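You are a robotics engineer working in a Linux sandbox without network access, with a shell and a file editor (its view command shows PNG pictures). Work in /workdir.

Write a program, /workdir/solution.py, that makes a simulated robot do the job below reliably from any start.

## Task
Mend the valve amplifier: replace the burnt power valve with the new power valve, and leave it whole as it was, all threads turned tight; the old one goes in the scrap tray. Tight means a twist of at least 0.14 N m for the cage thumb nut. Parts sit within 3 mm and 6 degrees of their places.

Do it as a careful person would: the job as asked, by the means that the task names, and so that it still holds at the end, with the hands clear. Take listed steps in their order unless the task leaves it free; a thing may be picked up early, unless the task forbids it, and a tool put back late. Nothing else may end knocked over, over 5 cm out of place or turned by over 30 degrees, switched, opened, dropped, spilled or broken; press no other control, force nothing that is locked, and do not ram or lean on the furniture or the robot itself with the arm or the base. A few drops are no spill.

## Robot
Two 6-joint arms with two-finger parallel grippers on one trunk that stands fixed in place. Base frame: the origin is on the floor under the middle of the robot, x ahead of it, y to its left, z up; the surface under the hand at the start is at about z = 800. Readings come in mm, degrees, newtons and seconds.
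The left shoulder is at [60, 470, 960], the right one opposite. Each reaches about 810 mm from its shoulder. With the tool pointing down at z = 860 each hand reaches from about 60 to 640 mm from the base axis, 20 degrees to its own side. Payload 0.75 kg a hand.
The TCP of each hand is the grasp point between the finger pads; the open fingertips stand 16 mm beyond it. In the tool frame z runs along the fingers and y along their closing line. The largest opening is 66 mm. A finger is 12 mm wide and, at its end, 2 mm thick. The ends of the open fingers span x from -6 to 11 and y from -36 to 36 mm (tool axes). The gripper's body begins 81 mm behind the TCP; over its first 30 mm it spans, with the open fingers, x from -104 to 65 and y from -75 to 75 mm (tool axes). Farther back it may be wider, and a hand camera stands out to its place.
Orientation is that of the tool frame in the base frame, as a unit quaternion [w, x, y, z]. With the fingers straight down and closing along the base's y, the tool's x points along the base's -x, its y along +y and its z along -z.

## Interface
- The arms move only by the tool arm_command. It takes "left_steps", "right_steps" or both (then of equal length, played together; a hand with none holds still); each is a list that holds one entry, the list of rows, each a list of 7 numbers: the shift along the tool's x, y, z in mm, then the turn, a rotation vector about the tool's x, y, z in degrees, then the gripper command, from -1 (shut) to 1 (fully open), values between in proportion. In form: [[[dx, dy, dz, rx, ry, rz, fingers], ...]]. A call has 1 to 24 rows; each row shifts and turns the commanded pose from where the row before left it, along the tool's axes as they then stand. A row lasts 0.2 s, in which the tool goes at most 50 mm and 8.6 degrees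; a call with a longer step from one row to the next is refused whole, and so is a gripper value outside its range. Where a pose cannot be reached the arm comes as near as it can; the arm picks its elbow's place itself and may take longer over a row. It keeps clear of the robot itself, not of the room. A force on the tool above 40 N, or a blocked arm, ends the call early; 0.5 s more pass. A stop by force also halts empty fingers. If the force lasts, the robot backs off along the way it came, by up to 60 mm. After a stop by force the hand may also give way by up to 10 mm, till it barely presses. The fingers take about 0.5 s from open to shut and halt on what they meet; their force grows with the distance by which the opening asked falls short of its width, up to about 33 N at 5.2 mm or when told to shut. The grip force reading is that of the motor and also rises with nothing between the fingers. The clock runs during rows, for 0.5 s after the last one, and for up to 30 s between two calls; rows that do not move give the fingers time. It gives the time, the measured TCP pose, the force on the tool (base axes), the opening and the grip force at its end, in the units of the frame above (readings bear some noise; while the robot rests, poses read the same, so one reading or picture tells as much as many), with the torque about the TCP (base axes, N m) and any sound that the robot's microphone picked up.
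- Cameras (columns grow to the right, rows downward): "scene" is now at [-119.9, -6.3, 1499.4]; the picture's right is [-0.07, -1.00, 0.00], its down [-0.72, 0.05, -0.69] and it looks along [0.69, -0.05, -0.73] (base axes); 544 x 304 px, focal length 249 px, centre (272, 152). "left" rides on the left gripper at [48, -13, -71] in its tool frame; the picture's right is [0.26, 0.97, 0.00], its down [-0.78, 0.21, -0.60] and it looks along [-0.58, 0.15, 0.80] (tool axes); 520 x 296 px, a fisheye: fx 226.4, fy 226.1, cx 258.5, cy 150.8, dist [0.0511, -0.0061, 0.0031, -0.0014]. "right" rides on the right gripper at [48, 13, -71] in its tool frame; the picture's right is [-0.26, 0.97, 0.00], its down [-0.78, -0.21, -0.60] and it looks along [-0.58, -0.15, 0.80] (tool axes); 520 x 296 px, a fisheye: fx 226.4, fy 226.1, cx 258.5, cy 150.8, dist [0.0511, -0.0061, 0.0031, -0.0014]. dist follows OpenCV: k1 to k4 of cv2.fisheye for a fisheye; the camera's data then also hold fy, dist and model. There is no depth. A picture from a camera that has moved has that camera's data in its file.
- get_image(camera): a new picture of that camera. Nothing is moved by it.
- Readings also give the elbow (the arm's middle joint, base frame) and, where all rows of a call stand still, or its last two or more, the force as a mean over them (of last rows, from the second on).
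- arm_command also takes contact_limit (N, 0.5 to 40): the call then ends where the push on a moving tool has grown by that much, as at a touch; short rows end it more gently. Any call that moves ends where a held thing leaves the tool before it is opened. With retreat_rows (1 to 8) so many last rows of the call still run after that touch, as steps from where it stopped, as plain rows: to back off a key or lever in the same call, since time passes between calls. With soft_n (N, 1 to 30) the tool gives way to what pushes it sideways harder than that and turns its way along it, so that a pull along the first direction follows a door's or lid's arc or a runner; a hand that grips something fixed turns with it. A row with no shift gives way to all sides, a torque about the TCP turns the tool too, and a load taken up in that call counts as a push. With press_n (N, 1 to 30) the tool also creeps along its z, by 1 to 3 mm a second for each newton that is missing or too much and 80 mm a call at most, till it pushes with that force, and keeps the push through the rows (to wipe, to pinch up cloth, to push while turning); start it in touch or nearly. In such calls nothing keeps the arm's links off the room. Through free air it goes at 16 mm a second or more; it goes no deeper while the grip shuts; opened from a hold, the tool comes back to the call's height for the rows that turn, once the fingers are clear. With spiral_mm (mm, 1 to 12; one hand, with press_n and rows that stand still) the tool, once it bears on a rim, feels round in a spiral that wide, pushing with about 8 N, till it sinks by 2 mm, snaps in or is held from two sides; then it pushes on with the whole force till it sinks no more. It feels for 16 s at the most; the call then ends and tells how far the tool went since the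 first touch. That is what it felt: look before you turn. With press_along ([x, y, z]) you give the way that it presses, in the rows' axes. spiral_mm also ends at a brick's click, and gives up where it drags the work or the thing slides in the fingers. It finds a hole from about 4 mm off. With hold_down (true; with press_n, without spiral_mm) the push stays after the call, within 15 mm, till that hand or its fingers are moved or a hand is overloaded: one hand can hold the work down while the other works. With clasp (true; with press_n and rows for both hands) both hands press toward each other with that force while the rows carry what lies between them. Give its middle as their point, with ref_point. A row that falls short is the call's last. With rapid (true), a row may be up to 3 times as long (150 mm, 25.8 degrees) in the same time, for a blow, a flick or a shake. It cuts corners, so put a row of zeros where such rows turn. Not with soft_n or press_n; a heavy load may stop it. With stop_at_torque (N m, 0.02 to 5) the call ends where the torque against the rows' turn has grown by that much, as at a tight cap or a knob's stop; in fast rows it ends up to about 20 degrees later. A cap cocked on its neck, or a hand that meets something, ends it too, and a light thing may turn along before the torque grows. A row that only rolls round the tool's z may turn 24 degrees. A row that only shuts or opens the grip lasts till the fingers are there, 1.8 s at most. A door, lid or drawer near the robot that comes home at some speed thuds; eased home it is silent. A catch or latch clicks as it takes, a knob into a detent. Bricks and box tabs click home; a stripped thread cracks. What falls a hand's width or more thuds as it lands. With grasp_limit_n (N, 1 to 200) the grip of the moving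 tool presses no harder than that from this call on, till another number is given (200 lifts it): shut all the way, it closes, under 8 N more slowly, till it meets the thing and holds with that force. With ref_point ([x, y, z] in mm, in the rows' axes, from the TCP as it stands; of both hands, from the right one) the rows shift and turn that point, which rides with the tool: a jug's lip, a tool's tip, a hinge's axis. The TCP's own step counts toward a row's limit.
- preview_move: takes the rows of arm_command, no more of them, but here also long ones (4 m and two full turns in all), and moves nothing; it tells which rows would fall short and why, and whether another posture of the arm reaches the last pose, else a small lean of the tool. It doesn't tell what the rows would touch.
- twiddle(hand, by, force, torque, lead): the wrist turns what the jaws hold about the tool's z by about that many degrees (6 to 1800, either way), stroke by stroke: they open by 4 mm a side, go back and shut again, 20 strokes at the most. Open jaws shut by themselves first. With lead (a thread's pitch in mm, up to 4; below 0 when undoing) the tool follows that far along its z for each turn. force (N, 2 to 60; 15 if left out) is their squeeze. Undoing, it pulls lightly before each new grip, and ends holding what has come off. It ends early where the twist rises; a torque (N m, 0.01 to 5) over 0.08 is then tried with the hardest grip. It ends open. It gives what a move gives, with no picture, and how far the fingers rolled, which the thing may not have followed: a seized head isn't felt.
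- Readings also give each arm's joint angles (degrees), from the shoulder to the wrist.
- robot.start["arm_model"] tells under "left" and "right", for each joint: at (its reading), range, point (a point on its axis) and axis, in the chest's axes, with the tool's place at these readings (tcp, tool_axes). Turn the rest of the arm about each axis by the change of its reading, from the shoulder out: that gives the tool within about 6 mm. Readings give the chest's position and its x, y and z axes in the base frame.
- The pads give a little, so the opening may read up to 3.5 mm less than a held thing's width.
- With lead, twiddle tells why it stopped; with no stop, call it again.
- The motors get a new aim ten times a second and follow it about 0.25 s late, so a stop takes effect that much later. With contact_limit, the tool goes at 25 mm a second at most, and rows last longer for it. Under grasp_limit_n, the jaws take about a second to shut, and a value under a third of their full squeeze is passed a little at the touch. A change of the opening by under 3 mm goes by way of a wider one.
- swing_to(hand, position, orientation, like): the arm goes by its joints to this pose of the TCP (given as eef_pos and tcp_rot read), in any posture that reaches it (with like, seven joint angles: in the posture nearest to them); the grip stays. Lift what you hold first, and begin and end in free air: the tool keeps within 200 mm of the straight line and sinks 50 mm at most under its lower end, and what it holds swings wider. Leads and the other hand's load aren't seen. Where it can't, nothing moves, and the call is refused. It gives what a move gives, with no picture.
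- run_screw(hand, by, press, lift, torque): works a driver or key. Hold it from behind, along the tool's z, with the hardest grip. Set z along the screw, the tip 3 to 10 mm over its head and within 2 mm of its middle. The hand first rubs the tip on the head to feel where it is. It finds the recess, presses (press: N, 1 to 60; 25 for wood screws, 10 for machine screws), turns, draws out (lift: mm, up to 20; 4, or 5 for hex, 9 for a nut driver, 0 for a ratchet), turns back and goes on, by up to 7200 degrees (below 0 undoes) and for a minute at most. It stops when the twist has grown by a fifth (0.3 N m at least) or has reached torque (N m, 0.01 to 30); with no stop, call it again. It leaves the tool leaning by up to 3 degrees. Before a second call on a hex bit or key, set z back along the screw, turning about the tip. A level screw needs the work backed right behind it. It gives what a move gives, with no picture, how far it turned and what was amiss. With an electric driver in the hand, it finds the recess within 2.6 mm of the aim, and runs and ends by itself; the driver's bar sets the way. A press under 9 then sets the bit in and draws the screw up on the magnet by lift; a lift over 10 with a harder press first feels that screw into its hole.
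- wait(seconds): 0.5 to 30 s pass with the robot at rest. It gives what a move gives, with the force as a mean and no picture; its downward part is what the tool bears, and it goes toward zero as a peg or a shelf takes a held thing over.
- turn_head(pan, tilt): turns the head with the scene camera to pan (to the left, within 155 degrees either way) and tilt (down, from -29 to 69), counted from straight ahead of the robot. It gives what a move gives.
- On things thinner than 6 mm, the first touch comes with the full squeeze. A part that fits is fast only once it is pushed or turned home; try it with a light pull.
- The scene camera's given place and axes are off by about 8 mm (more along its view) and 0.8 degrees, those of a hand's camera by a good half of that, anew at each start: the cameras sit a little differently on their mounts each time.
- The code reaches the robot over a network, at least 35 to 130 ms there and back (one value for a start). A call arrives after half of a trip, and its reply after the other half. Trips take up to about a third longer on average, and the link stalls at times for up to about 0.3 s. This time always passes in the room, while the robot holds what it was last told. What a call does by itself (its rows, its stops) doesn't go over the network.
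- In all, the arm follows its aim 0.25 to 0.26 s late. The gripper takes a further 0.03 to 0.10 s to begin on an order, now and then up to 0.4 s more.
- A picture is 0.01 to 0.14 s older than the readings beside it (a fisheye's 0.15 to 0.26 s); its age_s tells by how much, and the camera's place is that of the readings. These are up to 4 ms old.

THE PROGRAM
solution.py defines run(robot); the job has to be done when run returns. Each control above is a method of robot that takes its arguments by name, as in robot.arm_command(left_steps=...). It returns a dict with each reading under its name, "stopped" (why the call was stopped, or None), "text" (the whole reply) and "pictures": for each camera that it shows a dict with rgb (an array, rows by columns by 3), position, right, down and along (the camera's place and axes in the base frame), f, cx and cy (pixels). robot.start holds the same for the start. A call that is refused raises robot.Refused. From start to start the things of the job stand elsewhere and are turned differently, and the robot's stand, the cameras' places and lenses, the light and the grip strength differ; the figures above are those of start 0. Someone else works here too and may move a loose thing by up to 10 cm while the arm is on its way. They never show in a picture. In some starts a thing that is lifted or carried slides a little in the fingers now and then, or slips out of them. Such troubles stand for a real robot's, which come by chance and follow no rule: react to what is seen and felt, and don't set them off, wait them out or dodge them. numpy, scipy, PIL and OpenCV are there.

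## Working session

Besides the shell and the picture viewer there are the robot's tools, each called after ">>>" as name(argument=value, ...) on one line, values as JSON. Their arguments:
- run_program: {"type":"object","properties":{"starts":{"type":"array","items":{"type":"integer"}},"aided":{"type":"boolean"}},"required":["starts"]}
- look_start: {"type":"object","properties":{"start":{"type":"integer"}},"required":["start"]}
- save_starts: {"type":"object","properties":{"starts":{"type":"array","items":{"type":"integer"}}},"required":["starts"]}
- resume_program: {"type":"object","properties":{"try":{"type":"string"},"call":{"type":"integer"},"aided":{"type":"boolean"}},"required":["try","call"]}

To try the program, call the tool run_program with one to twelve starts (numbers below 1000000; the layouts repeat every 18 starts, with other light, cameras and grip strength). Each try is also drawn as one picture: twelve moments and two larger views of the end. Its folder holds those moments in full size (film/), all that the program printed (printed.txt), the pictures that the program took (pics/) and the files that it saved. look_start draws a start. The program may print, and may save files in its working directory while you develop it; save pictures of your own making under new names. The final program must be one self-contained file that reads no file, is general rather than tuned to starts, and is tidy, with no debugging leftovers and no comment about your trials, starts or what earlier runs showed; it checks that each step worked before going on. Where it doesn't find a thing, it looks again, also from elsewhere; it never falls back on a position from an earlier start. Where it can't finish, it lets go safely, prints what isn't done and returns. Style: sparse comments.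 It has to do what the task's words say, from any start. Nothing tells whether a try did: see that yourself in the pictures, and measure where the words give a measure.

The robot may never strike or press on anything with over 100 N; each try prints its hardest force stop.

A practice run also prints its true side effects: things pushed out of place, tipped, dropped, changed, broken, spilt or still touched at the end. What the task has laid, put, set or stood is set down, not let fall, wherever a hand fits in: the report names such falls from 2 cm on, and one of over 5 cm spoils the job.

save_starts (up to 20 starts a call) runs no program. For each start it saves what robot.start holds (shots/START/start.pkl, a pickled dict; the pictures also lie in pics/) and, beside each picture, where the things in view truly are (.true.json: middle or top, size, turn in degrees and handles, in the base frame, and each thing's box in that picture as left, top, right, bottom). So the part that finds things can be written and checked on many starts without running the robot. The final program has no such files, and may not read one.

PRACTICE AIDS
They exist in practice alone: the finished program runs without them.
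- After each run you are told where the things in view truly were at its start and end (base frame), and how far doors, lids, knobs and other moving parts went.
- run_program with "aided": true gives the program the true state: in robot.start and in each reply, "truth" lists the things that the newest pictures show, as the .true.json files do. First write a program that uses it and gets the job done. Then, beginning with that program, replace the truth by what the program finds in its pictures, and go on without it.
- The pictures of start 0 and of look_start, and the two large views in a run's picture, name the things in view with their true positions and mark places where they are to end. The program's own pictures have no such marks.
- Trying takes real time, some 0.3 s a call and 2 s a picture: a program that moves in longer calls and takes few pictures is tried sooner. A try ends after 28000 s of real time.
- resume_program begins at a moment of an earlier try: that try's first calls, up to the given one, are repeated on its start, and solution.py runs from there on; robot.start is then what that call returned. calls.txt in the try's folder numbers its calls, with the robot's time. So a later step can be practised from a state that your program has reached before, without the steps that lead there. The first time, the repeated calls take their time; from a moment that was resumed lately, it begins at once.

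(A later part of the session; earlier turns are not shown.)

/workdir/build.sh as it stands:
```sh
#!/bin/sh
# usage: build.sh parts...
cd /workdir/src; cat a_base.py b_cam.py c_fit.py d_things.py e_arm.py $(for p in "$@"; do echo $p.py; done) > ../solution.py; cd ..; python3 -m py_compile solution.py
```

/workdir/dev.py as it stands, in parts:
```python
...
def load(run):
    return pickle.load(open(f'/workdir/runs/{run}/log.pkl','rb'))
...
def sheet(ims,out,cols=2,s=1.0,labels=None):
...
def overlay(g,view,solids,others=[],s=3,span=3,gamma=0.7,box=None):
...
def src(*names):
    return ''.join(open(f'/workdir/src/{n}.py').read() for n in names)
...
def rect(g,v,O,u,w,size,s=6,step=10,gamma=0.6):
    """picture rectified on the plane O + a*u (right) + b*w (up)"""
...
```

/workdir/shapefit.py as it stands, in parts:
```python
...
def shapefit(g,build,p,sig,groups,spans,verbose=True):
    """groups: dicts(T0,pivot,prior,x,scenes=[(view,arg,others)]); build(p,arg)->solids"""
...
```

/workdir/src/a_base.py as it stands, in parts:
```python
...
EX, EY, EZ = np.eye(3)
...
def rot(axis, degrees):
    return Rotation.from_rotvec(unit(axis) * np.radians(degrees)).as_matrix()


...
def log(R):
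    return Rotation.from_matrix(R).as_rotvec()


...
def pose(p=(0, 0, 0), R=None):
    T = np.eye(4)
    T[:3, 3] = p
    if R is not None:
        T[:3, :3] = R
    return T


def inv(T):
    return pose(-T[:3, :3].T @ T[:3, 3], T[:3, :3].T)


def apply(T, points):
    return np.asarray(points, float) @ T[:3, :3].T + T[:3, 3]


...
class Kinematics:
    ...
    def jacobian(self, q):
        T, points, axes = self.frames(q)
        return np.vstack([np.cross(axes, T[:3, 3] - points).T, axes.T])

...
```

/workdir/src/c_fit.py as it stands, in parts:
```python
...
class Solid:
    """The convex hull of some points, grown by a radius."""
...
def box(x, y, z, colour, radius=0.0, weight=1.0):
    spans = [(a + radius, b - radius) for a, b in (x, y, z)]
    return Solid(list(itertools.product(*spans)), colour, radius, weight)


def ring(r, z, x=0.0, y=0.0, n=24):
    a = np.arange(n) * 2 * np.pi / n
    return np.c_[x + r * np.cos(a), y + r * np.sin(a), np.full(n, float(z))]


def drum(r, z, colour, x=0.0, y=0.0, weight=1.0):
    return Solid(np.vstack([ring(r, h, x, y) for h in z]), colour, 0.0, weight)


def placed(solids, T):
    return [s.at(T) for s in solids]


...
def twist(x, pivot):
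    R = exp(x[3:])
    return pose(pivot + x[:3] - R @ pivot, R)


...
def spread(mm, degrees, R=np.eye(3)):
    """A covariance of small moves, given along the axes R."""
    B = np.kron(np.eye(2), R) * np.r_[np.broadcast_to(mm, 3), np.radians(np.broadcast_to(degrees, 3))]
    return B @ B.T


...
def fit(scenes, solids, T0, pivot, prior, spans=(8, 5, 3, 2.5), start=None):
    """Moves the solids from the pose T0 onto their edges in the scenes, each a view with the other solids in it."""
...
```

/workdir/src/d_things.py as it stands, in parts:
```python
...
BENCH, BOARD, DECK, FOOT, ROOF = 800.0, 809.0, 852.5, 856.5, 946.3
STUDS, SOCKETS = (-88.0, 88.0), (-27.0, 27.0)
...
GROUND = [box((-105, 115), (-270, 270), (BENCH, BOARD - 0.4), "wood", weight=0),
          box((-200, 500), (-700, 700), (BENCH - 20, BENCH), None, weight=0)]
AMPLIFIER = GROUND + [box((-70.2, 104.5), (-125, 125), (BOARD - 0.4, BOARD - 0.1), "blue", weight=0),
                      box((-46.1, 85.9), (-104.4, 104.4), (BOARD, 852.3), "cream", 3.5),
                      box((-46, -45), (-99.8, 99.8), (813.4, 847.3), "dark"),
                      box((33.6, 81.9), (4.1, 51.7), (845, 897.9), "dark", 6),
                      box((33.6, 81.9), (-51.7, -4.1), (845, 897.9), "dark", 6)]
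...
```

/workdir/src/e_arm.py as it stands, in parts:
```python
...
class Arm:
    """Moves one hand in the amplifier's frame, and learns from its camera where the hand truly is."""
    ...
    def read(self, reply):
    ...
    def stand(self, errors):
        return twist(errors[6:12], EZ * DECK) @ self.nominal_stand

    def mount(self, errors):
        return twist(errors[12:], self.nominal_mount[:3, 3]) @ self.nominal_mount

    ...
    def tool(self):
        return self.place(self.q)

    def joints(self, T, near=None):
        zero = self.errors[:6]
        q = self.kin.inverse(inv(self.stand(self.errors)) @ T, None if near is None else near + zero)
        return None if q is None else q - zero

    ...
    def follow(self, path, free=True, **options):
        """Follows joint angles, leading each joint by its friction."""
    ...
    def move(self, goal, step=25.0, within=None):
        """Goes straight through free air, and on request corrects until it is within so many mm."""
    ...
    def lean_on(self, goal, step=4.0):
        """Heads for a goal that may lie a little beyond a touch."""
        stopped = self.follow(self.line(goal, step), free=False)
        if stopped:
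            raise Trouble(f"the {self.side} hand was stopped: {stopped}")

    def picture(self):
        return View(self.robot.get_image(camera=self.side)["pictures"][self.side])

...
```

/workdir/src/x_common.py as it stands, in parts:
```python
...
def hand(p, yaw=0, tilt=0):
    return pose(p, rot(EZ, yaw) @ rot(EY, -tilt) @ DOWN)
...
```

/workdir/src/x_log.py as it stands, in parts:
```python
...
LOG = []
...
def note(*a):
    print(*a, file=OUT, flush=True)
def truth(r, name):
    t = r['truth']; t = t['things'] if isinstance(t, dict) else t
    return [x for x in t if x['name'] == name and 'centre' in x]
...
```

View /workdir/tmp/a.png

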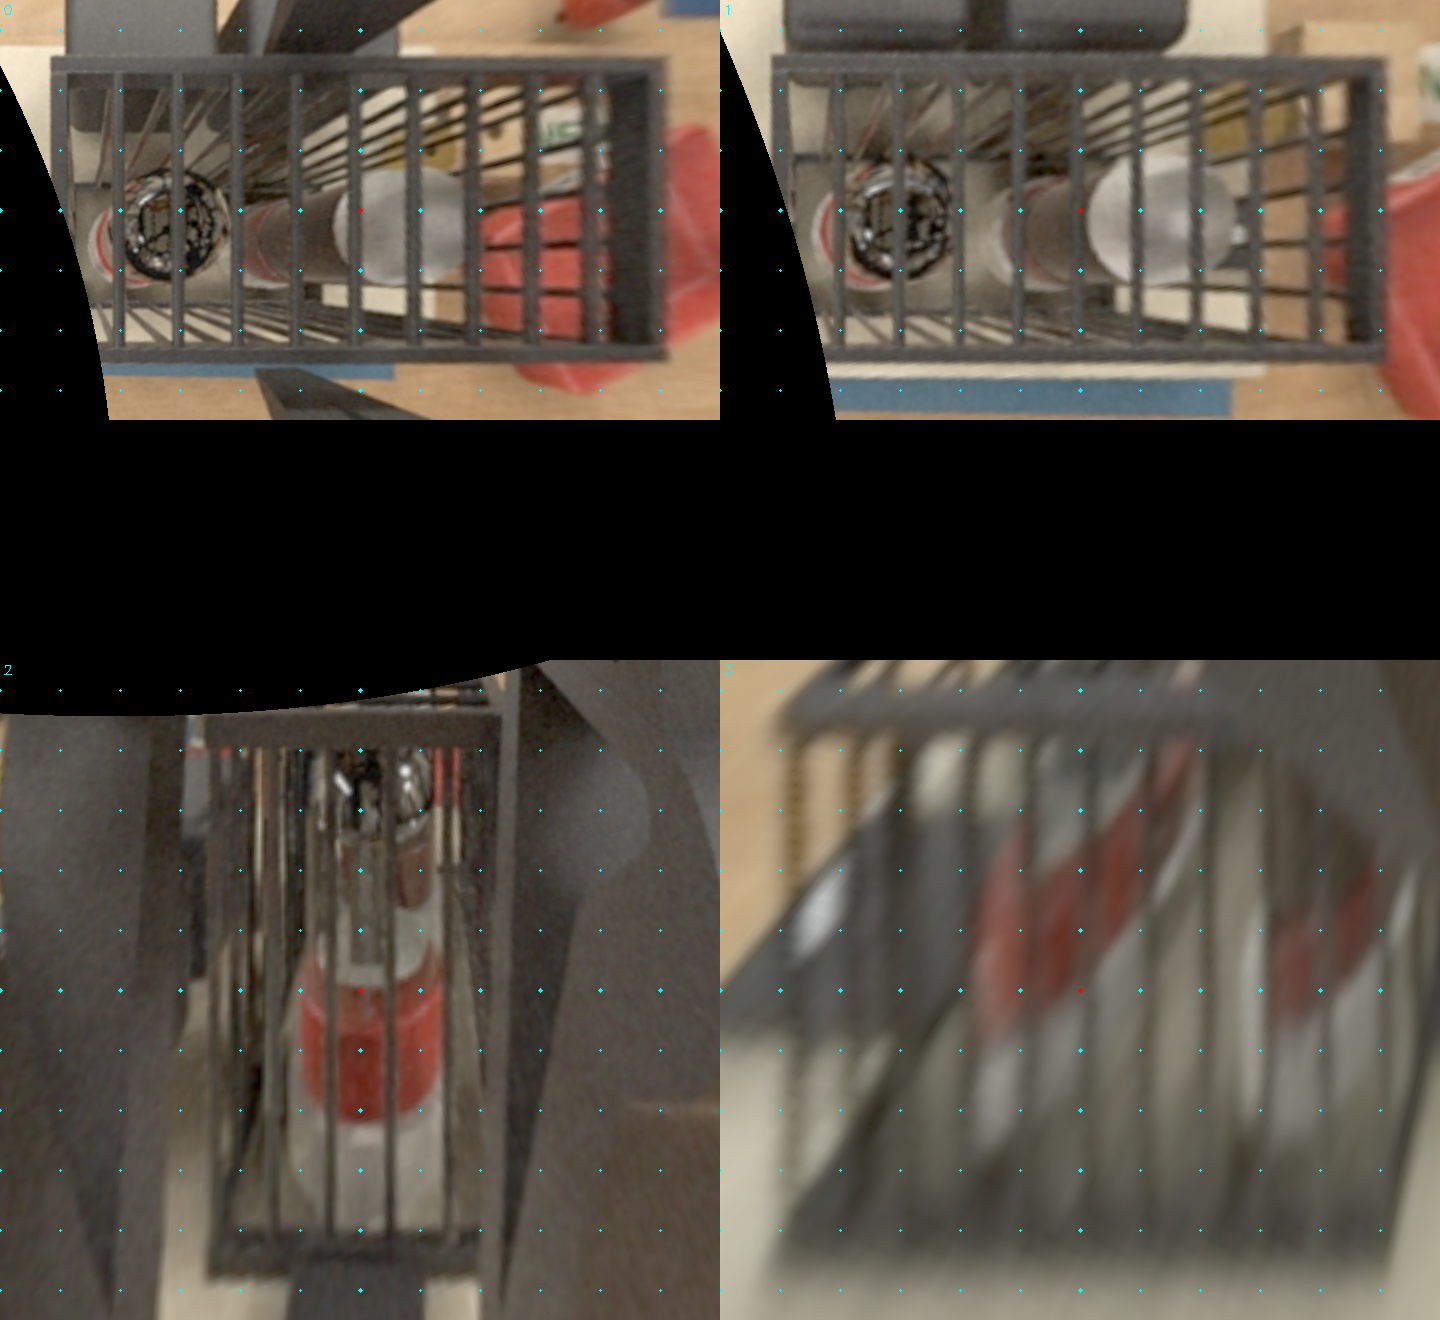

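```bash
cd /workdir && cat >> dev.py <<'EOF'
def views(g,run):
    """every hand picture of a run, posed by the arm's state just after it"""
    D=load(run); S=pickle.load(open(f'/workdir/runs/{run}/state.pkl','rb')); out={}
    L={e['n']:e for e in D['log'] if e['kind']=='look'}
    class R: start=D['start']
    arms={s:g['Arm'](R,s) for s in g['SIDES']}
    for e in D['log']:
        if e['kind']=='call' and e['name']=='get_image' and e['kw']['camera']!='scene' and e['n'] in S:
            s=e['kw']['camera']; a=arms[s]; vars(a).update(pickle.loads(S[e['n']])[s]); a.read(e['r'])
            v=g['View'](e['r']['pictures'][s]); v.mount=a.mount(a.errors); v.T=L[e['n']]['T'] if e['n'] in L else a.tool@v.mount
            v.tool=v.T@g['inv'](v.mount); v.opening=a.opening; v.hand=g['placed'](g['fingers'](a.opening),v.tool); v.truth=e['r'].get('truth'); v.side=s; v.n=e['n']; v.stand=a.stand(a.errors)
            out[e['n']]=v
    return out
EOF
cat > cagefit.py <<'EOF'
from dev import *
from shapefit import shapefit
exec(src('a_base','b_cam','c_fit','d_things','e_arm'))
G=globals()
W=views(G,'011_start0')
def cage(p,arg=None):
    hx,hy,w,h,top,fw,fl,ft,hr,hb=p
    S=[]
    for z in ((0,hb),(top-h,top)):
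        for s in (-1,1):
            S.append(box(sorted((s*hx,s*(hx-w))),(-hy,hy),z,'dark')); S.append(box((-hx,hx),sorted((s*hy,s*(hy-w))),z,'dark'))
    for s in (-1,1):
        S.append(box((-fw,fw),sorted((s*(hy-1),s*fl)),(0,ft),'dark'))
    return S
T0=pose((350-353,275-80,BOARD),rot(EZ,90))
p0=[26,52,3,6,94,11,100,4,3.2,6]
groups=[]
for n in (295,297,299,301,303,306,308):
    v=W[n]; piv=np.array([0,195,850.])
    f=fit([(v,GROUND+v.hand)],[box((-26,26),(-52,52),(0,94),'dark')]+cage(p0)[8:],T0,piv,spread(3,1.5),(8,6,4,3))
    print(n,f.T[:3,3],np.degrees(log(f.T[:3,:3])),f.share,f.count)
    groups.append(dict(T0=f.T,pivot=piv,prior=spread(2,1),scenes=[(v,0,GROUND+v.hand)]))
p,sd=shapefit(G,cage,p0,[1,1,1,1,0.2,1,0.3,1,0,1],groups,(4,3,3,2.5,2.5))
print(p,sd)
ims=[]
for g_ in groups:
    v=g_['scenes'][0][0]; T=twist(g_['x'],g_['pivot'])@g_['T0']; print(v.n,T[:3,3],np.degrees(log(T[:3,:3])),g_['rms'],g_['n'])
    ims.append(overlay(G,v,placed(cage(p),T),GROUND+v.hand,s=3,box=(150,0,380,296)))
    if v.n in(301,303): ims.append(rect(G,v,apply(T,(0,88,4)),T[:3,0],T[:3,1],(30,30),20,1))
sheet(ims[:6],'a.png',3)
EOF
python3 cagefit.py
```

```text
Traceback (most recent call last):
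  File "/workdir/cagefit.py", line 5, in <module>
    W=views(G,'011_start0')
  File "/workdir/dev.py", line 72, in views
    s=e['kw']['camera']; a=arms[s]; vars(a).update(pickle.loads(S[e['n']])[s]); a.read(e['r'])
                                                                                ~~~~~~^^^^^^^^
  File "<string>", line 462, in read
  File "<string>", line 461, in <lambda>
KeyError: 'left_eef_pos'
```

View /workdir/tmp/a.png

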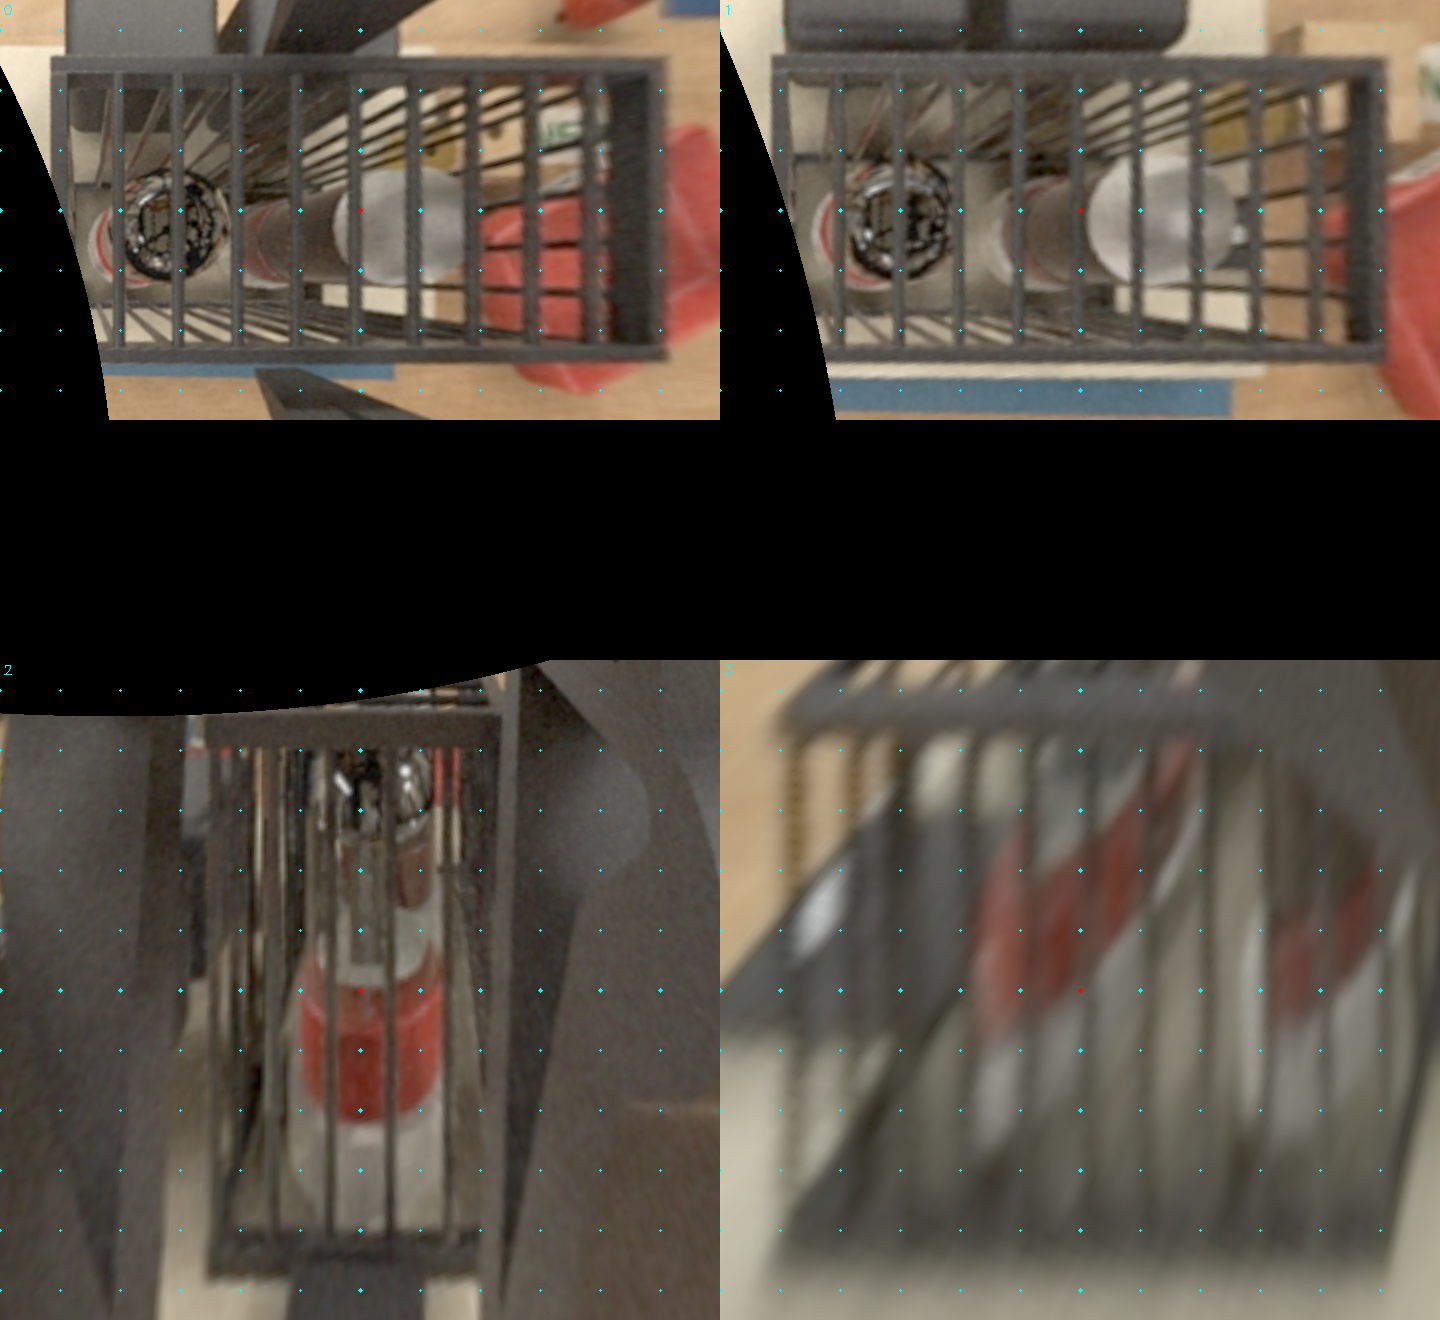

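```bash
cd /workdir && sed -i "s/; a.read(e\['r'\])$//" dev.py && python3 cagefit.py
```

```text
295 [ -0.17 194.82 808.26] [ 0.24 -0.01 90.  ] 0.6953125 89
297 [  1.05 194.5  808.15] [ 0.66  0.31 89.97] 0.9902912621359223 102
299 [  2.06 195.13 806.97] [ 0.63  0.75 90.03] 0.7310924369747899 87
301 [  2.43 195.91 807.1 ] [ 0.52  1.   90.17] 0.7131782945736435 92
303 [  2.49 195.78 808.31] [-0.27  0.47 90.16] 0.784 98
306 [ -0.13 195.03 808.81] [ 0.31  0.18 90.04] 0.8705882352941177 74
308 [ -0.31 195.03 807.21] [ 0.19  0.16 89.81] 0.7333333333333333 44
4 1357 med 0.28 [ 26.1  52.1   3.    5.8  93.9  11.  100.    4.2   3.2   6.2]
3 1297 med 0.20 [ 26.2  52.1   3.    5.7  93.9  11.1 100.1   4.1   3.2   6. ]
3 1303 med 0.19 [ 26.2  52.1   3.    5.6  93.9  11.1 100.1   4.1   3.2   6. ]
2.5 1270 med 0.17 [ 26.2  52.1   3.    5.5  93.9  11.1 100.1   4.    3.2   6. ]
2.5 1280 med 0.17 [ 26.2  52.    3.    5.4  93.9  11.1 100.1   4.    3.2   6. ]
[ 26.2   52.04   3.04   5.38  93.89  11.08 100.06   4.05   3.2    5.98] [0.08 0.17 0.07 0.15 0.17 0.09 0.23 0.48 0.   0.24]
295 [  0.48 194.57 807.96] [-0.01  0.05 89.96] 0.14729167451443007 230
297 [  1.48 194.05 807.66] [ 0.27  0.43 90.02] 0.15428330066594687 260
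299 [  2.45 195.4  806.4 ] [ 0.4   0.35 90.15] 0.17828582866533033 182
301 [  2.76 195.72 806.92] [ 0.38  0.42 89.98] 0.21248234281276193 177
303 [  2.65 195.6  807.89] [ 0.16  0.24 90.02] 0.1545110855672296 137
306 [  0.22 195.2  808.6 ] [ 0.17  0.09 89.99] 0.11872894764871533 171
308 [  1.27 195.77 806.81] [ 0.23  0.06 89.82] 0.4338397477530602 123
```

View /workdir/tmp/a.png

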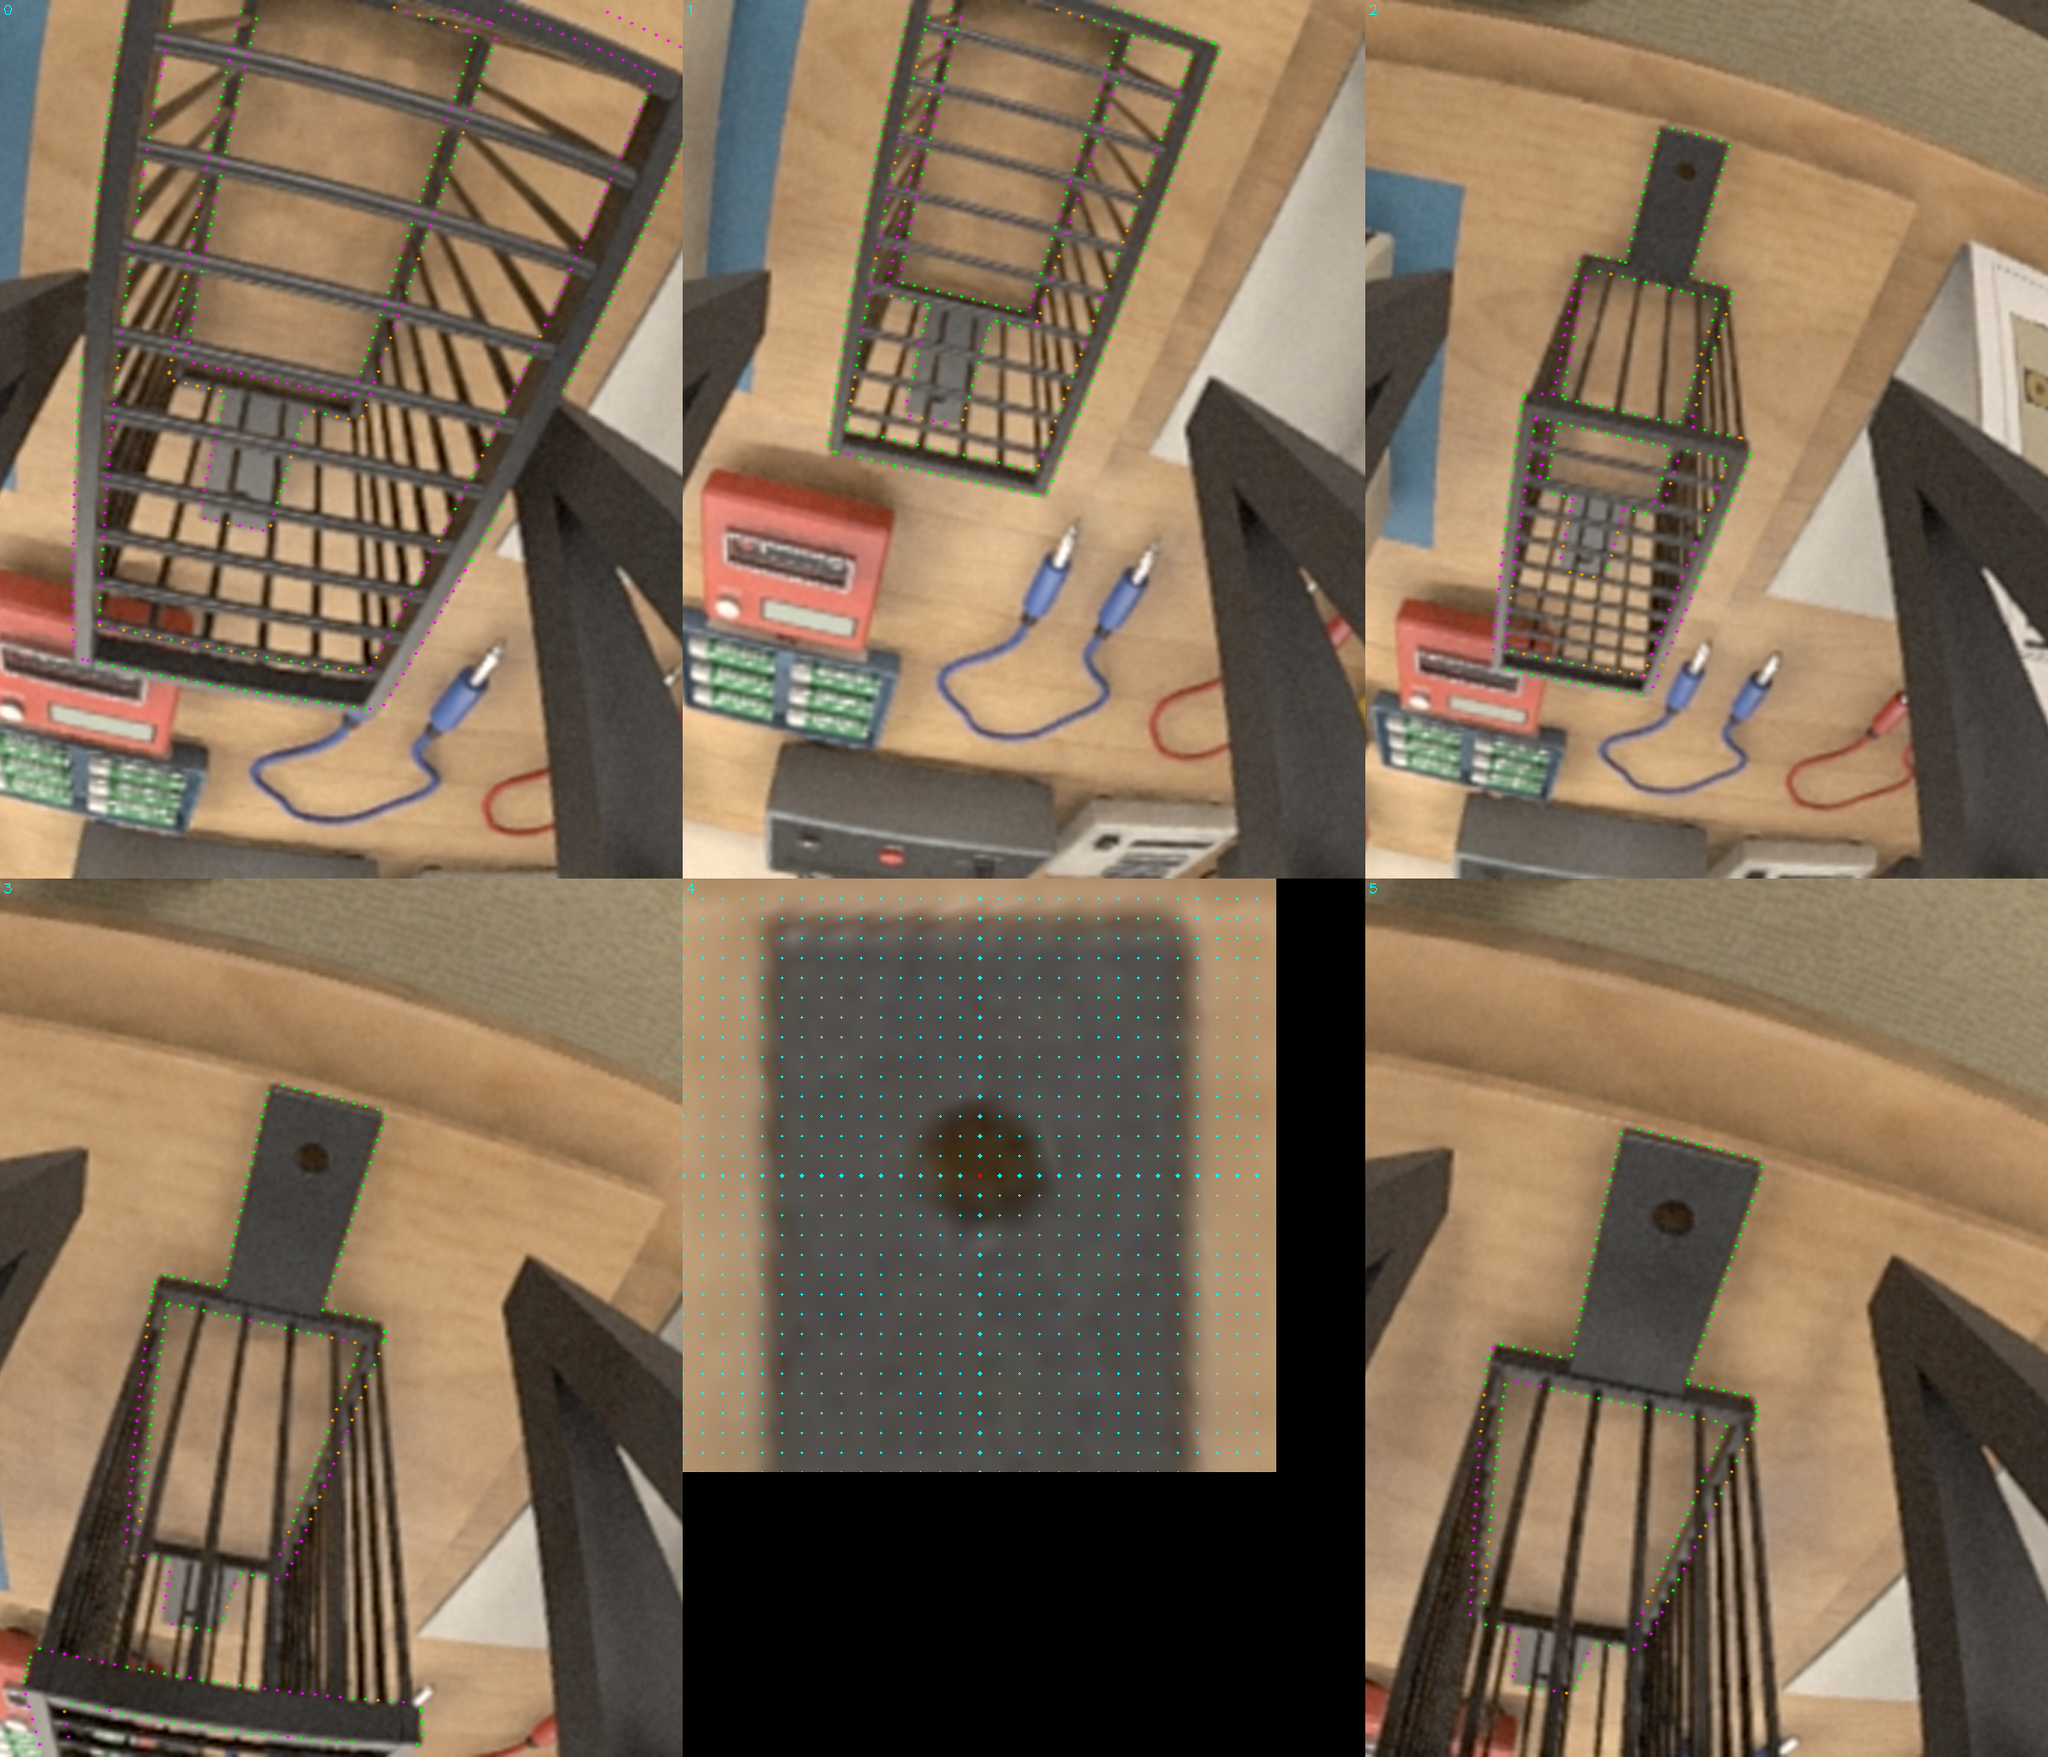

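```bash
cd /workdir && cat > src/x_peck.py <<'EOF'
def shifted(T, dx=0, dy=0, dz=0): return pose((dx, dy, dz)) @ T
def where(name): return [t['centre'] + [t['yaw'], t['tilt']] for t in truth([e for e in LOG if e['kind'] == 'call' and e['name'] == 'get_image'][-1]['r'], name)]
def sink(a, mm):
    q = a.q.copy(); rate = -a.kin.jacobian(q)[2, 1] * np.pi / 180
    return a.follow([q + np.eye(6)[1] * mm / rate * t for t in (0.2, 0.4, 0.6, 0.8, 1)], free=False)
def aim(a, goal, tip, within=0.35):
    a.move(goal, step=8)
    for k in range(14):
        e = apply(a.tool, tip) - apply(goal, tip)
        if np.hypot(*e[:2]) < within and abs(e[2]) < 1.2: break
        a.follow([a.joints(goal, a.q)])
    return k
def tiperr(a, G, tip): return apply(a.tool, tip) - apply(G, tip)
EOF
cat > src/x_exp9.py <<'EOF'
RESUME = ('011_start0', 337)
def run(robot):
    L = Arm(robot, 'left')
    G = hand((-0.12, -30 + 0.22, 915 - 0.23), -90); tip = apply(inv(G), (0, -27, 855))
    for dx, dy in ((0, 0), (1, 0), (-1, 0), (0, 1), (0, -1), (1.6, 0), (-1.6, 0), (0, 1.6), (0, -1.6), (2.2, 0), (-2.2, 0), (0, 2.2), (0, -2.2)):
        k = aim(L, shifted(G, dx, dy, 14), tip); a = tiperr(L, G, tip)
        sink(L, 7); note((dx, dy), k, a, tiperr(L, G, tip), L.force, L.reply['text'].count('sound'))
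        L.move(shifted(L.tool, dz=14 - tiperr(L, G, tip)[2]), step=5)
    aim(L, shifted(G, 0, 0, 14), tip)
    for dz in (7, 2, 0, -1, -2, -3, -4, -6, -8, -10, -13):
        L.lean_on(shifted(G, dz=dz)); note(dz, tiperr(L, G, tip), L.force)
    L.picture(); note(where('burnt power valve'), where('valve amplifier'))
EOF
./build.sh x_common x_peck x_exp9 x_log
```

```text
(no output)
```

>>> resume_program(try="011_start0", call=337, aided=true)

```text
start 0: the program ran to its end; ended at 837 s after 124 calls; force stops 0; side effects: va valve burnt is still touched; picture: runs/014_start0/film.png
truly, at the start (base frame, mm): valve cage middle [355.0, 80.0, 900.0], turned -90.0 degrees; power valve middle [355.0, 107.0, 895.0], turned -90.0 degrees; power valve middle [490.0, -143.0, 839.0], turned 159.0 degrees; cage thumb nut middle [355.0, 168.0, 864.0], turned -90.0 degrees; cage thumb nut middle [355.0, -8.0, 864.0], turned -90.0 degrees; burnt power valve middle [355.0, 53.0, 895.0], turned -90.0 degrees; scrap tray top [352.0, -142.0, 813.0], turned 121.0 degrees; valve amplifier middle [375.0, 80.0, 854.0], turned -90.0 degrees; amplifier service board middle [360.0, 80.0, 812.0], turned -90.0 degrees; scrap tray middle [352.0, -142.0, 821.0], turned 121.0 degrees; pickup bobbin middle [525.0, 90.0, 807.0], turned -87.0 degrees; cell tester middle [550.0, 230.0, 814.0], turned -90.0 degrees; pickup bobbin middle [575.0, 90.0, 807.0], turned -88.0 degrees; guitar bridge middle [530.0, -25.0, 806.0], turned -90.0 degrees; jack plug middle [518.0, 350.0, 807.0], turned -90.0 degrees; pick punch lever middle [553.0, -250.0, 880.0], turned to -0.0 degrees (shut 0.0, open 10.0)
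truly, at the end (base frame, mm): valve cage middle [350.0, 275.0, 856.0], turned 1.0 degrees; power valve middle [352.0, 107.0, 895.0], turned -89.0 degrees; power valve middle [490.0, -143.0, 839.0], turned 159.0 degrees; cage thumb nut middle [388.0, 168.0, 860.0], turned 24.0 degrees; cage thumb nut middle [391.0, -8.0, 860.0], turned -56.0 degrees; burnt power valve middle [353.0, 53.0, 895.0], turned -89.0 degrees; scrap tray top [352.0, -142.0, 813.0], turned 120.0 degrees; valve amplifier middle [373.0, 80.0, 854.0], turned -89.0 degrees; amplifier service board middle [360.0, 80.0, 812.0], turned -90.0 degrees; pickup bobbin middle [525.0, 90.0, 807.0], turned -87.0 degrees; scrap tray middle [352.0, -142.0, 821.0], turned 120.0 degrees; guitar bridge middle [530.0, -25.0, 806.0], turned -90.0 degrees; pickup bobbin middle [575.0, 90.0, 807.0], turned -88.0 degrees; brass slide middle [600.0, -25.0, 825.0], turned -90.0 degrees; cell tester middle [550.0, 230.0, 814.0], turned -90.0 degrees; plastic card middle [540.0, -140.0, 801.0], turned -89.0 degrees
truly, parts that move: pick punch lever turns from 0 (shut) to 10 (open) degrees: -0 at the start, -0 to -0 on the way, -0 at the end; cell tester test button slides from 0 (shut) to 3 (open) mm: -0 at the start, -0 to -0 on the way, -0 at the end
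```

```bash
cd /workdir && cat runs/014*/notes.txt
```

```text
(0, 0) 3 [ 0.17  0.02 13.88] [-0.77  0.75  9.17] [-0.4  0.5  1.6] 0
(1, 0) 2 [ 0.75 -0.09 12.98] [-0.29  0.76  8.65] [-0.1 -0.6  1.7] 0
(-1, 0) 4 [-0.93 -0.01 15.16] [-1.19  0.31 10.13] [-1.8  4.   0.3] 0
(0, 1) 1 [ 0.29  0.85 14.05] [-0.18  2.1  10.81] [-1.3  1.   1.1] 0
(0, -1) 13 [-0.63 -0.57 14.69] [-0.29  0.04  5.57] [0.4 0.3 1.6] 0
(1.6, 0) 6 [ 1.46  0.17 14.68] [0.13 0.63 6.87] [ 0.3 -1.2  1.4] 0
(-1.6, 0) 1 [-1.52  0.18 14.58] [-1.18  1.09  9.35] [0.5 0.9 1.6] 0
(0, 1.6) 5 [ 0.26  1.64 14.56] [-0.09  1.58  9.53] [ 0.  -0.2  2.1] 0
(0, -1.6) 10 [-0.26 -1.66 13.48] [-0.19  0.04  5.47] [0.3 0.  1.6] 0
(2.2, 0) 2 [ 2.45  0.16 14.16] [0.43 0.41 9.36] [-3.5  2.4  2.4] 0
(-2.2, 0) 4 [-2.22  0.12 14.67] [-1.01  0.63  9.31] [ 1.  -0.6  2.4] 0
(0, 2.2) 0 [ 0.09  2.46 14.54] [-0.09  2.73 11.67] [0.9 0.3 6.5] 0
(0, -2.2) 13 [-0.36 -2.16 14.68] [-0.52 -1.71 11.44] [-2.   1.8  6. ] 0
7 [-0.12  0.38  4.84] [-0.4 -0.7  0.4]
2 [-0.03  0.12  2.93] [ 2.7 -4.  -0.7]
0 [ 0.15 -0.14  1.  ] [ 1.6 -3.1 -0.7]
-1 [-0.16 -0.12 -0.  ] [ 1.5 -3.3  3.4]
-2 [-0.08 -0.37 -0.03] [ 2.2 -2.3  7.4]
-3 [-0.08 -0.37 -0.13] [-0.5  0.1  9.3]
-4 [ 0.02 -0.38 -0.13] [-1.   1.3  9.9]
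-6 [ 0.02 -0.48 -0.23] [-2.4  2.9 13.1]
-8 [ 0.3  -0.76 -0.45] [-3.2  1.9 16.7]
-10 [ 0.29 -1.03 -1.46] [-3.1  1.3 18. ]
-13 [ 0.74 -2.04 -3.21] [-2.   1.8 18.4]
[[353.0, 53.0, 895.0, -89.0, 0]] [[373.0, 80.0, 854.0, -89.0, 0]]
calls 461 cpu 1.032051277 clock 837.2
```

```bash
cd /workdir && cat > src/x_exp10.py <<'EOF'
RESUME = ('011_start0', 277)
def run(robot):
    L = Arm(robot, 'left')
    G = L.tool; tips = apply(inv(G), [(0, -88, DECK), (0, 88, DECK)])
    L.move(shifted(G, dz=13), step=5)
    for dx, dy, yaw in ((0, 0, 0), (0.8, 0, 0), (-0.8, 0, 0), (0, 0.8, 0), (0, -0.8, 0), (1.4, 0, 0), (-1.4, 0, 0), (0, 1.4, 0), (0, -1.4, 0), (0, 0, 0.9), (0, 0, -0.9), (2, 0, 0), (0, 2, 0), (-2, 0, 0), (0, -2, 0), (0.8, 0, 0.6), (0, 0, 0)):
        P = pose((dx, dy, 0), rot(EZ, yaw)) @ G
        L.move(shifted(P, dz=12), step=5, within=0.45); a = tiperr(L, G, tips).ravel()
        L.lean_on(shifted(P, dz=4)); note((dx, dy, yaw), a, tiperr(L, G, tips).ravel(), L.force)
        L.move(shifted(L.tool, dz=12 - tiperr(L, G, tips)[:, 2].mean()), step=5)
        if dx == 0 and dy < 0: L.picture(); note(where('valve cage'), where('valve amplifier'))
    L.picture(); note(where('valve cage'), where('valve amplifier'))
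EOF
./build.sh x_common x_peck x_exp10 x_log
```

```text
(no output)
```

>>> resume_program(try="011_start0", call=277, aided=true)

```text
start 0: the program ran to its end; ended at 800 s after 164 calls; force stops 0; side effects: va cage is still touched; picture: runs/015_start0/film.png
truly, at the start (base frame, mm): valve cage middle [355.0, 80.0, 900.0], turned -90.0 degrees; power valve middle [355.0, 107.0, 895.0], turned -90.0 degrees; power valve middle [490.0, -143.0, 839.0], turned 159.0 degrees; cage thumb nut middle [355.0, 168.0, 864.0], turned -90.0 degrees; cage thumb nut middle [355.0, -8.0, 864.0], turned -90.0 degrees; burnt power valve middle [355.0, 53.0, 895.0], turned -90.0 degrees; scrap tray top [352.0, -142.0, 813.0], turned 121.0 degrees; valve amplifier middle [375.0, 80.0, 854.0], turned -90.0 degrees; amplifier service board middle [360.0, 80.0, 812.0], turned -90.0 degrees; scrap tray middle [352.0, -142.0, 821.0], turned 121.0 degrees; pickup bobbin middle [525.0, 90.0, 807.0], turned -87.0 degrees; cell tester middle [550.0, 230.0, 814.0], turned -90.0 degrees; pickup bobbin middle [575.0, 90.0, 807.0], turned -88.0 degrees; guitar bridge middle [530.0, -25.0, 806.0], turned -90.0 degrees; jack plug middle [518.0, 350.0, 807.0], turned -90.0 degrees; pick punch lever middle [553.0, -250.0, 880.0], turned to -0.0 degrees (shut 0.0, open 10.0)
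truly, at the end (base frame, mm): valve cage middle [353.0, 79.0, 915.0], turned -89.0 degrees; power valve middle [352.0, 107.0, 895.0], turned -89.0 degrees; power valve middle [490.0, -143.0, 839.0], turned 159.0 degrees; cage thumb nut middle [388.0, 168.0, 860.0], turned 24.0 degrees; cage thumb nut middle [391.0, -7.0, 860.0], turned -56.0 degrees; burnt power valve middle [353.0, 53.0, 895.0], turned -89.0 degrees; scrap tray top [352.0, -142.0, 813.0], turned 120.0 degrees; valve amplifier middle [373.0, 81.0, 854.0], turned -89.0 degrees; amplifier service board middle [360.0, 80.0, 812.0], turned -90.0 degrees; pickup bobbin middle [525.0, 90.0, 807.0], turned -87.0 degrees; guitar bridge middle [530.0, -25.0, 806.0], turned -90.0 degrees; scrap tray middle [352.0, -142.0, 821.0], turned 120.0 degrees; pickup bobbin middle [575.0, 90.0, 807.0], turned -88.0 degrees; cell tester middle [550.0, 230.0, 814.0], turned -90.0 degrees; cell tester test button middle [577.0, 202.0, 824.0], slid to -0.0 (shut 0.0, open 3.0); brass slide middle [600.0, -25.0, 825.0], turned -90.0 degrees
truly, parts that move: pick punch lever turns from 0 (shut) to 10 (open) degrees: -0 at the start, -0 to -0 on the way, -0 at the end; cell tester test button slides from 0 (shut) to 3 (open) mm: -0 at the start, -0 to -0 on the way, -0 at the end
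```

```bash
cd /workdir && cat runs/015*/notes.txt
```

```text
(0, 0, 0) [-0.27 -0.66 11.7  -0.23 -0.66 11.45] [0.77 0.03 4.92 0.53 0.03 4.42] [-0.5 -0.5 -0.5]
(0.8, 0, 0) [ 0.41  0.01 11.92  0.21  0.01 11.66] [ 1.09 -0.39  4.03  1.11 -0.39  3.52] [-0.4 -0.6 -0.4]
(-0.8, 0, 0) [-0.78  0.27 12.19 -0.73  0.27 12.19] [-0.34  0.17  4.62 -0.33  0.17  4.12] [1.1 0.2 1. ]
(0, 0.8, 0) [-0.02  1.17 11.67 -0.23  1.17 11.92] [ 0.12  0.58  5.49 -0.11  0.58  5.73] [1.1 0.5 0.4]
(0, -0.8, 0) [-0.17 -0.32 10.57 -0.13 -0.32 10.82] [-0.68 -0.75  1.96 -0.65 -0.75  2.71] [ 0.1 -1.6  0.3]
[[352.0, 80.0, 909.0, -89.0, 1]] [[373.0, 80.0, 854.0, -89.0, 0]]
(1.4, 0, 0) [ 1.39  0.38 11.81  1.19  0.38 11.79] [ 0.89 -0.54  3.2   0.9  -0.54  3.19] [0.  0.7 0.2]
(-1.4, 0, 0) [-1.22 -0.32 12.11 -2.17 -0.32 11.87] [-1.23 -2.08  8.58 -1.7  -2.08  7.1 ] [ 0.8 -3.5  8.7]
(0, 1.4, 0) [ 0.48  1.41 12.21  0.27  1.41 11.95] [0.39 0.95 3.02 0.14 0.95 2.52] [ 1.2 -1.4  0.6]
(0, -1.4, 0) [-0.28 -1.48 12.42  0.28 -1.48 12.16] [ 0.68 -1.03  3.59  1.19 -1.03  3.58] [ 0.3 -0.7  0.8]
[[353.0, 79.0, 912.0, -89.0, 0]] [[373.0, 80.0, 854.0, -89.0, 0]]
(0, 0, 0.9) [ 1.99  0.36 11.67 -0.71  0.34 11.69] [ 1.12 -0.3   4.08 -0.6  -0.31  4.34] [ 2.2 -0.6  1.2]
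(0, 0, -0.9) [-1.47  0.27 11.89  0.57  0.25 12.11] [-0.56 -0.96  6.52  1.46 -0.97  6.24] [-0.4 -0.6 -0.3]
(2, 0, 0) [ 2.02  0.2  12.17  2.08  0.2  12.41] [ 2.7  -2.1  11.35  2.75 -2.1  10.34] [-0.6  0.1 11.4]
(0, 2, 0) [ 0.58  2.53 13.58  0.63  2.53 13.81] [-0.08  0.55  5.42 -0.31  0.55  5.17] [ 0.7 -0.8  0.6]
(-2, 0, 0) [-1.51  0.43 11.97 -1.96  0.43 12.23] [-1.22 -2.68  8.09 -1.69 -2.69  6.36] [ 1.3 -2.6  4.7]
(0, -2, 0) [-0.35 -2.22 11.67  0.2  -2.22 11.92] [-0.89 -1.69  3.5  -0.86 -1.69  3.75] [-0.4 -1.1  3.6]
[[352.0, 79.0, 911.0, -89.0, 2]] [[373.0, 80.0, 854.0, -89.0, 0]]
(0.8, 0, 0.6) [ 1.71 -0.01 12.41  0.27 -0.02 12.16] [1.2  1.54 2.63 0.22 1.54 3.63] [-0.4 -1.8  0.7]
(0, 0, 0) [-0.11 -0.08 11.62 -0.06 -0.08 11.36] [0.41 0.13 4.23 0.42 0.13 3.73] [0.6 0.2 0.7]
[[353.0, 79.0, 915.0, -89.0, 1]] [[373.0, 81.0, 854.0, -89.0, 0]]
calls 441 cpu 1.326833049 clock 800.2
```

```bash
cd /workdir && cat > ampfit2.py <<'EOF'
from dev import *
from shapefit import shapefit
exec(src('a_base','b_cam','c_fit','d_things','e_arm'))
G=globals()
W=views(G,'011_start0'); V=views(G,'013_start0')
def capsule(r,z0,z1,colour,x,y,weight=1): 
    a=np.radians([0,20,40,60,75]); return Solid(np.vstack([ring(r,z0,x,y)]+[ring(r*np.cos(t),z1-r+r*np.sin(t),x,y) for t in a]+[[(x,y,z1)]]),colour,0,weight)
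def amp(p,arg):
    x0,x1,hy,deck,rad,tx0,tx1,ty0,ty1,tt,tr,sr,st,hr,br,bt,gr,gt=p
    S=GROUND+[AMPLIFIER[2],box((x0,x1),(-hy,hy),(BOARD,deck),'cream',rad),box((x0+0.1,x0+1.1),(-99.8,99.8),(813.4,847.3),'dark'),
      box((tx0,tx1),(ty0,ty1),(845,tt),'dark',tr),box((tx0,tx1),(-ty1,-ty0),(845,tt),'dark',tr)]
    for y in SOCKETS:
        S.append(drum(sr,(850,st),'white',0,y))
        if y>0 or arg:
            S.append(drum(br,(st,bt),'red',0,y)); S.append(capsule(gr,bt,gt,'dark' if y<0 else None,0,y,0))
        else: S.append(drum(hr,(st-1,st+0.05),'dark',0,y))
    return S
PARKED=[drum(11,(852,867),None,36,y,0) for y in STUDS]
p0=[-46.1,85.9,104.4,852.3,3.5,33.6,81.9,4.1,51.7,897.9,6,17,866,4,14.75,884,13,934]
groups=[]
for v,arg in [(W[n],1) for n in (306,308,310,314,319)]+[(V[n],0) for n in (341,343,345,350,352)]:
    piv=np.array([0,0,860.]); oth=v.hand+PARKED
    f=fit([(v,oth)],amp(p0,arg),np.eye(4),piv,spread(2,1),(6,4,3))
    groups.append(dict(T0=f.T,pivot=piv,prior=spread(2,1),scenes=[(v,arg,oth)]))
p,sd=shapefit(G,amp,p0,[1,1,.5,.2,1,1,1,1,1,1,1,1,.5,1,1,2,0,0],groups,(4,3,3,2.5,2.5))
print(p,sd)
ims=[]
for g_ in groups:
    v,arg,oth=g_['scenes'][0]; T=twist(g_['x'],g_['pivot'])@g_['T0']; print(v.n,apply(T,(0,0,860))-(0,0,860),np.degrees(log(T[:3,:3])),g_['rms'],g_['n'])
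    if v.n in (306,310,341,343,345,308): ims.append(overlay(G,v,placed(amp(p,arg),T),oth,s=2.5,box=(110,0,420,230)))
sheet(ims[:6],'a.png',2)
EOF
python3 ampfit2.py
```

```text
4 1128 med 0.20 [-46.7  85.5 104.5 852.3   4.3  33.9  81.9   4.1  51.7 897.7   6.1  16.8 865.6   4.   14.8 883.4  13.  934. ]
3 1110 med 0.19 [-46.9  85.4 104.5 852.3   4.   33.9  82.    4.2  51.7 897.6   6.1  16.8 865.5   4.   14.9 883.5  13.  934. ]
3 1118 med 0.19 [-47.   85.2 104.5 852.3   4.2  34.   82.    4.2  51.7 897.5   6.2  16.8 865.3   4.1  14.9 883.3  13.  934. ]
2.5 1100 med 0.18 [-46.9  85.2 104.4 852.3   4.   33.8  82.    4.1  51.9 897.6   6.3  16.8 865.4   4.   14.9 883.2  13.  934. ]
2.5 1105 med 0.17 [-46.9  85.3 104.4 852.3   4.1  33.7  82.    4.1  51.9 897.6   6.3  16.8 865.4   4.   14.9 883.4  13.  934. ]
[-46.92  85.25 104.37 852.26   4.06  33.7   82.01   4.12  51.93 897.62   6.33  16.75 865.44   4.04  14.9  883.37  13.   934.  ] [0.18 0.5  0.3  0.18 0.66 0.88 0.45 0.14 0.29 0.54 0.71 0.09 0.25 0.14 0.12 1.68 0.   0.  ]
306 [ 0.21 -0.43 -0.54] [-0.09 -1.07  0.12] 0.1721150960957259 97
308 [1.04 0.16 0.62] [-0.13  0.46  0.39] 0.22370433606606333 111
310 [0.63 0.11 0.3 ] [-0.11 -0.16 -0.13] 0.15438919705654877 196
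314 [ 0.57 -0.29 -0.16] [ 0.01 -0.1   0.05] 0.1276410510524072 94
319 [ 0.45 -0.31 -0.15] [-0.07 -0.21  0.16] 0.17047203994995425 88
341 [1.01 0.31 0.57] [-0.44 -1.33 -0.44] 0.2543894409197764 147
343 [0.94 0.1  0.67] [-0.35  0.57  0.02] 0.1505682651034449 125
345 [ 0.84 -0.22  1.12] [0.47 0.18 0.04] 0.19882358282530158 108
350 [ 2.07 -1.95 -1.5 ] [-0.56 -0.03 -0.56] 0.1275238305165682 70
352 [ 1.56 -2.24 -1.88] [-0.6   0.03 -0.54] 0.10909233340825908 69
```

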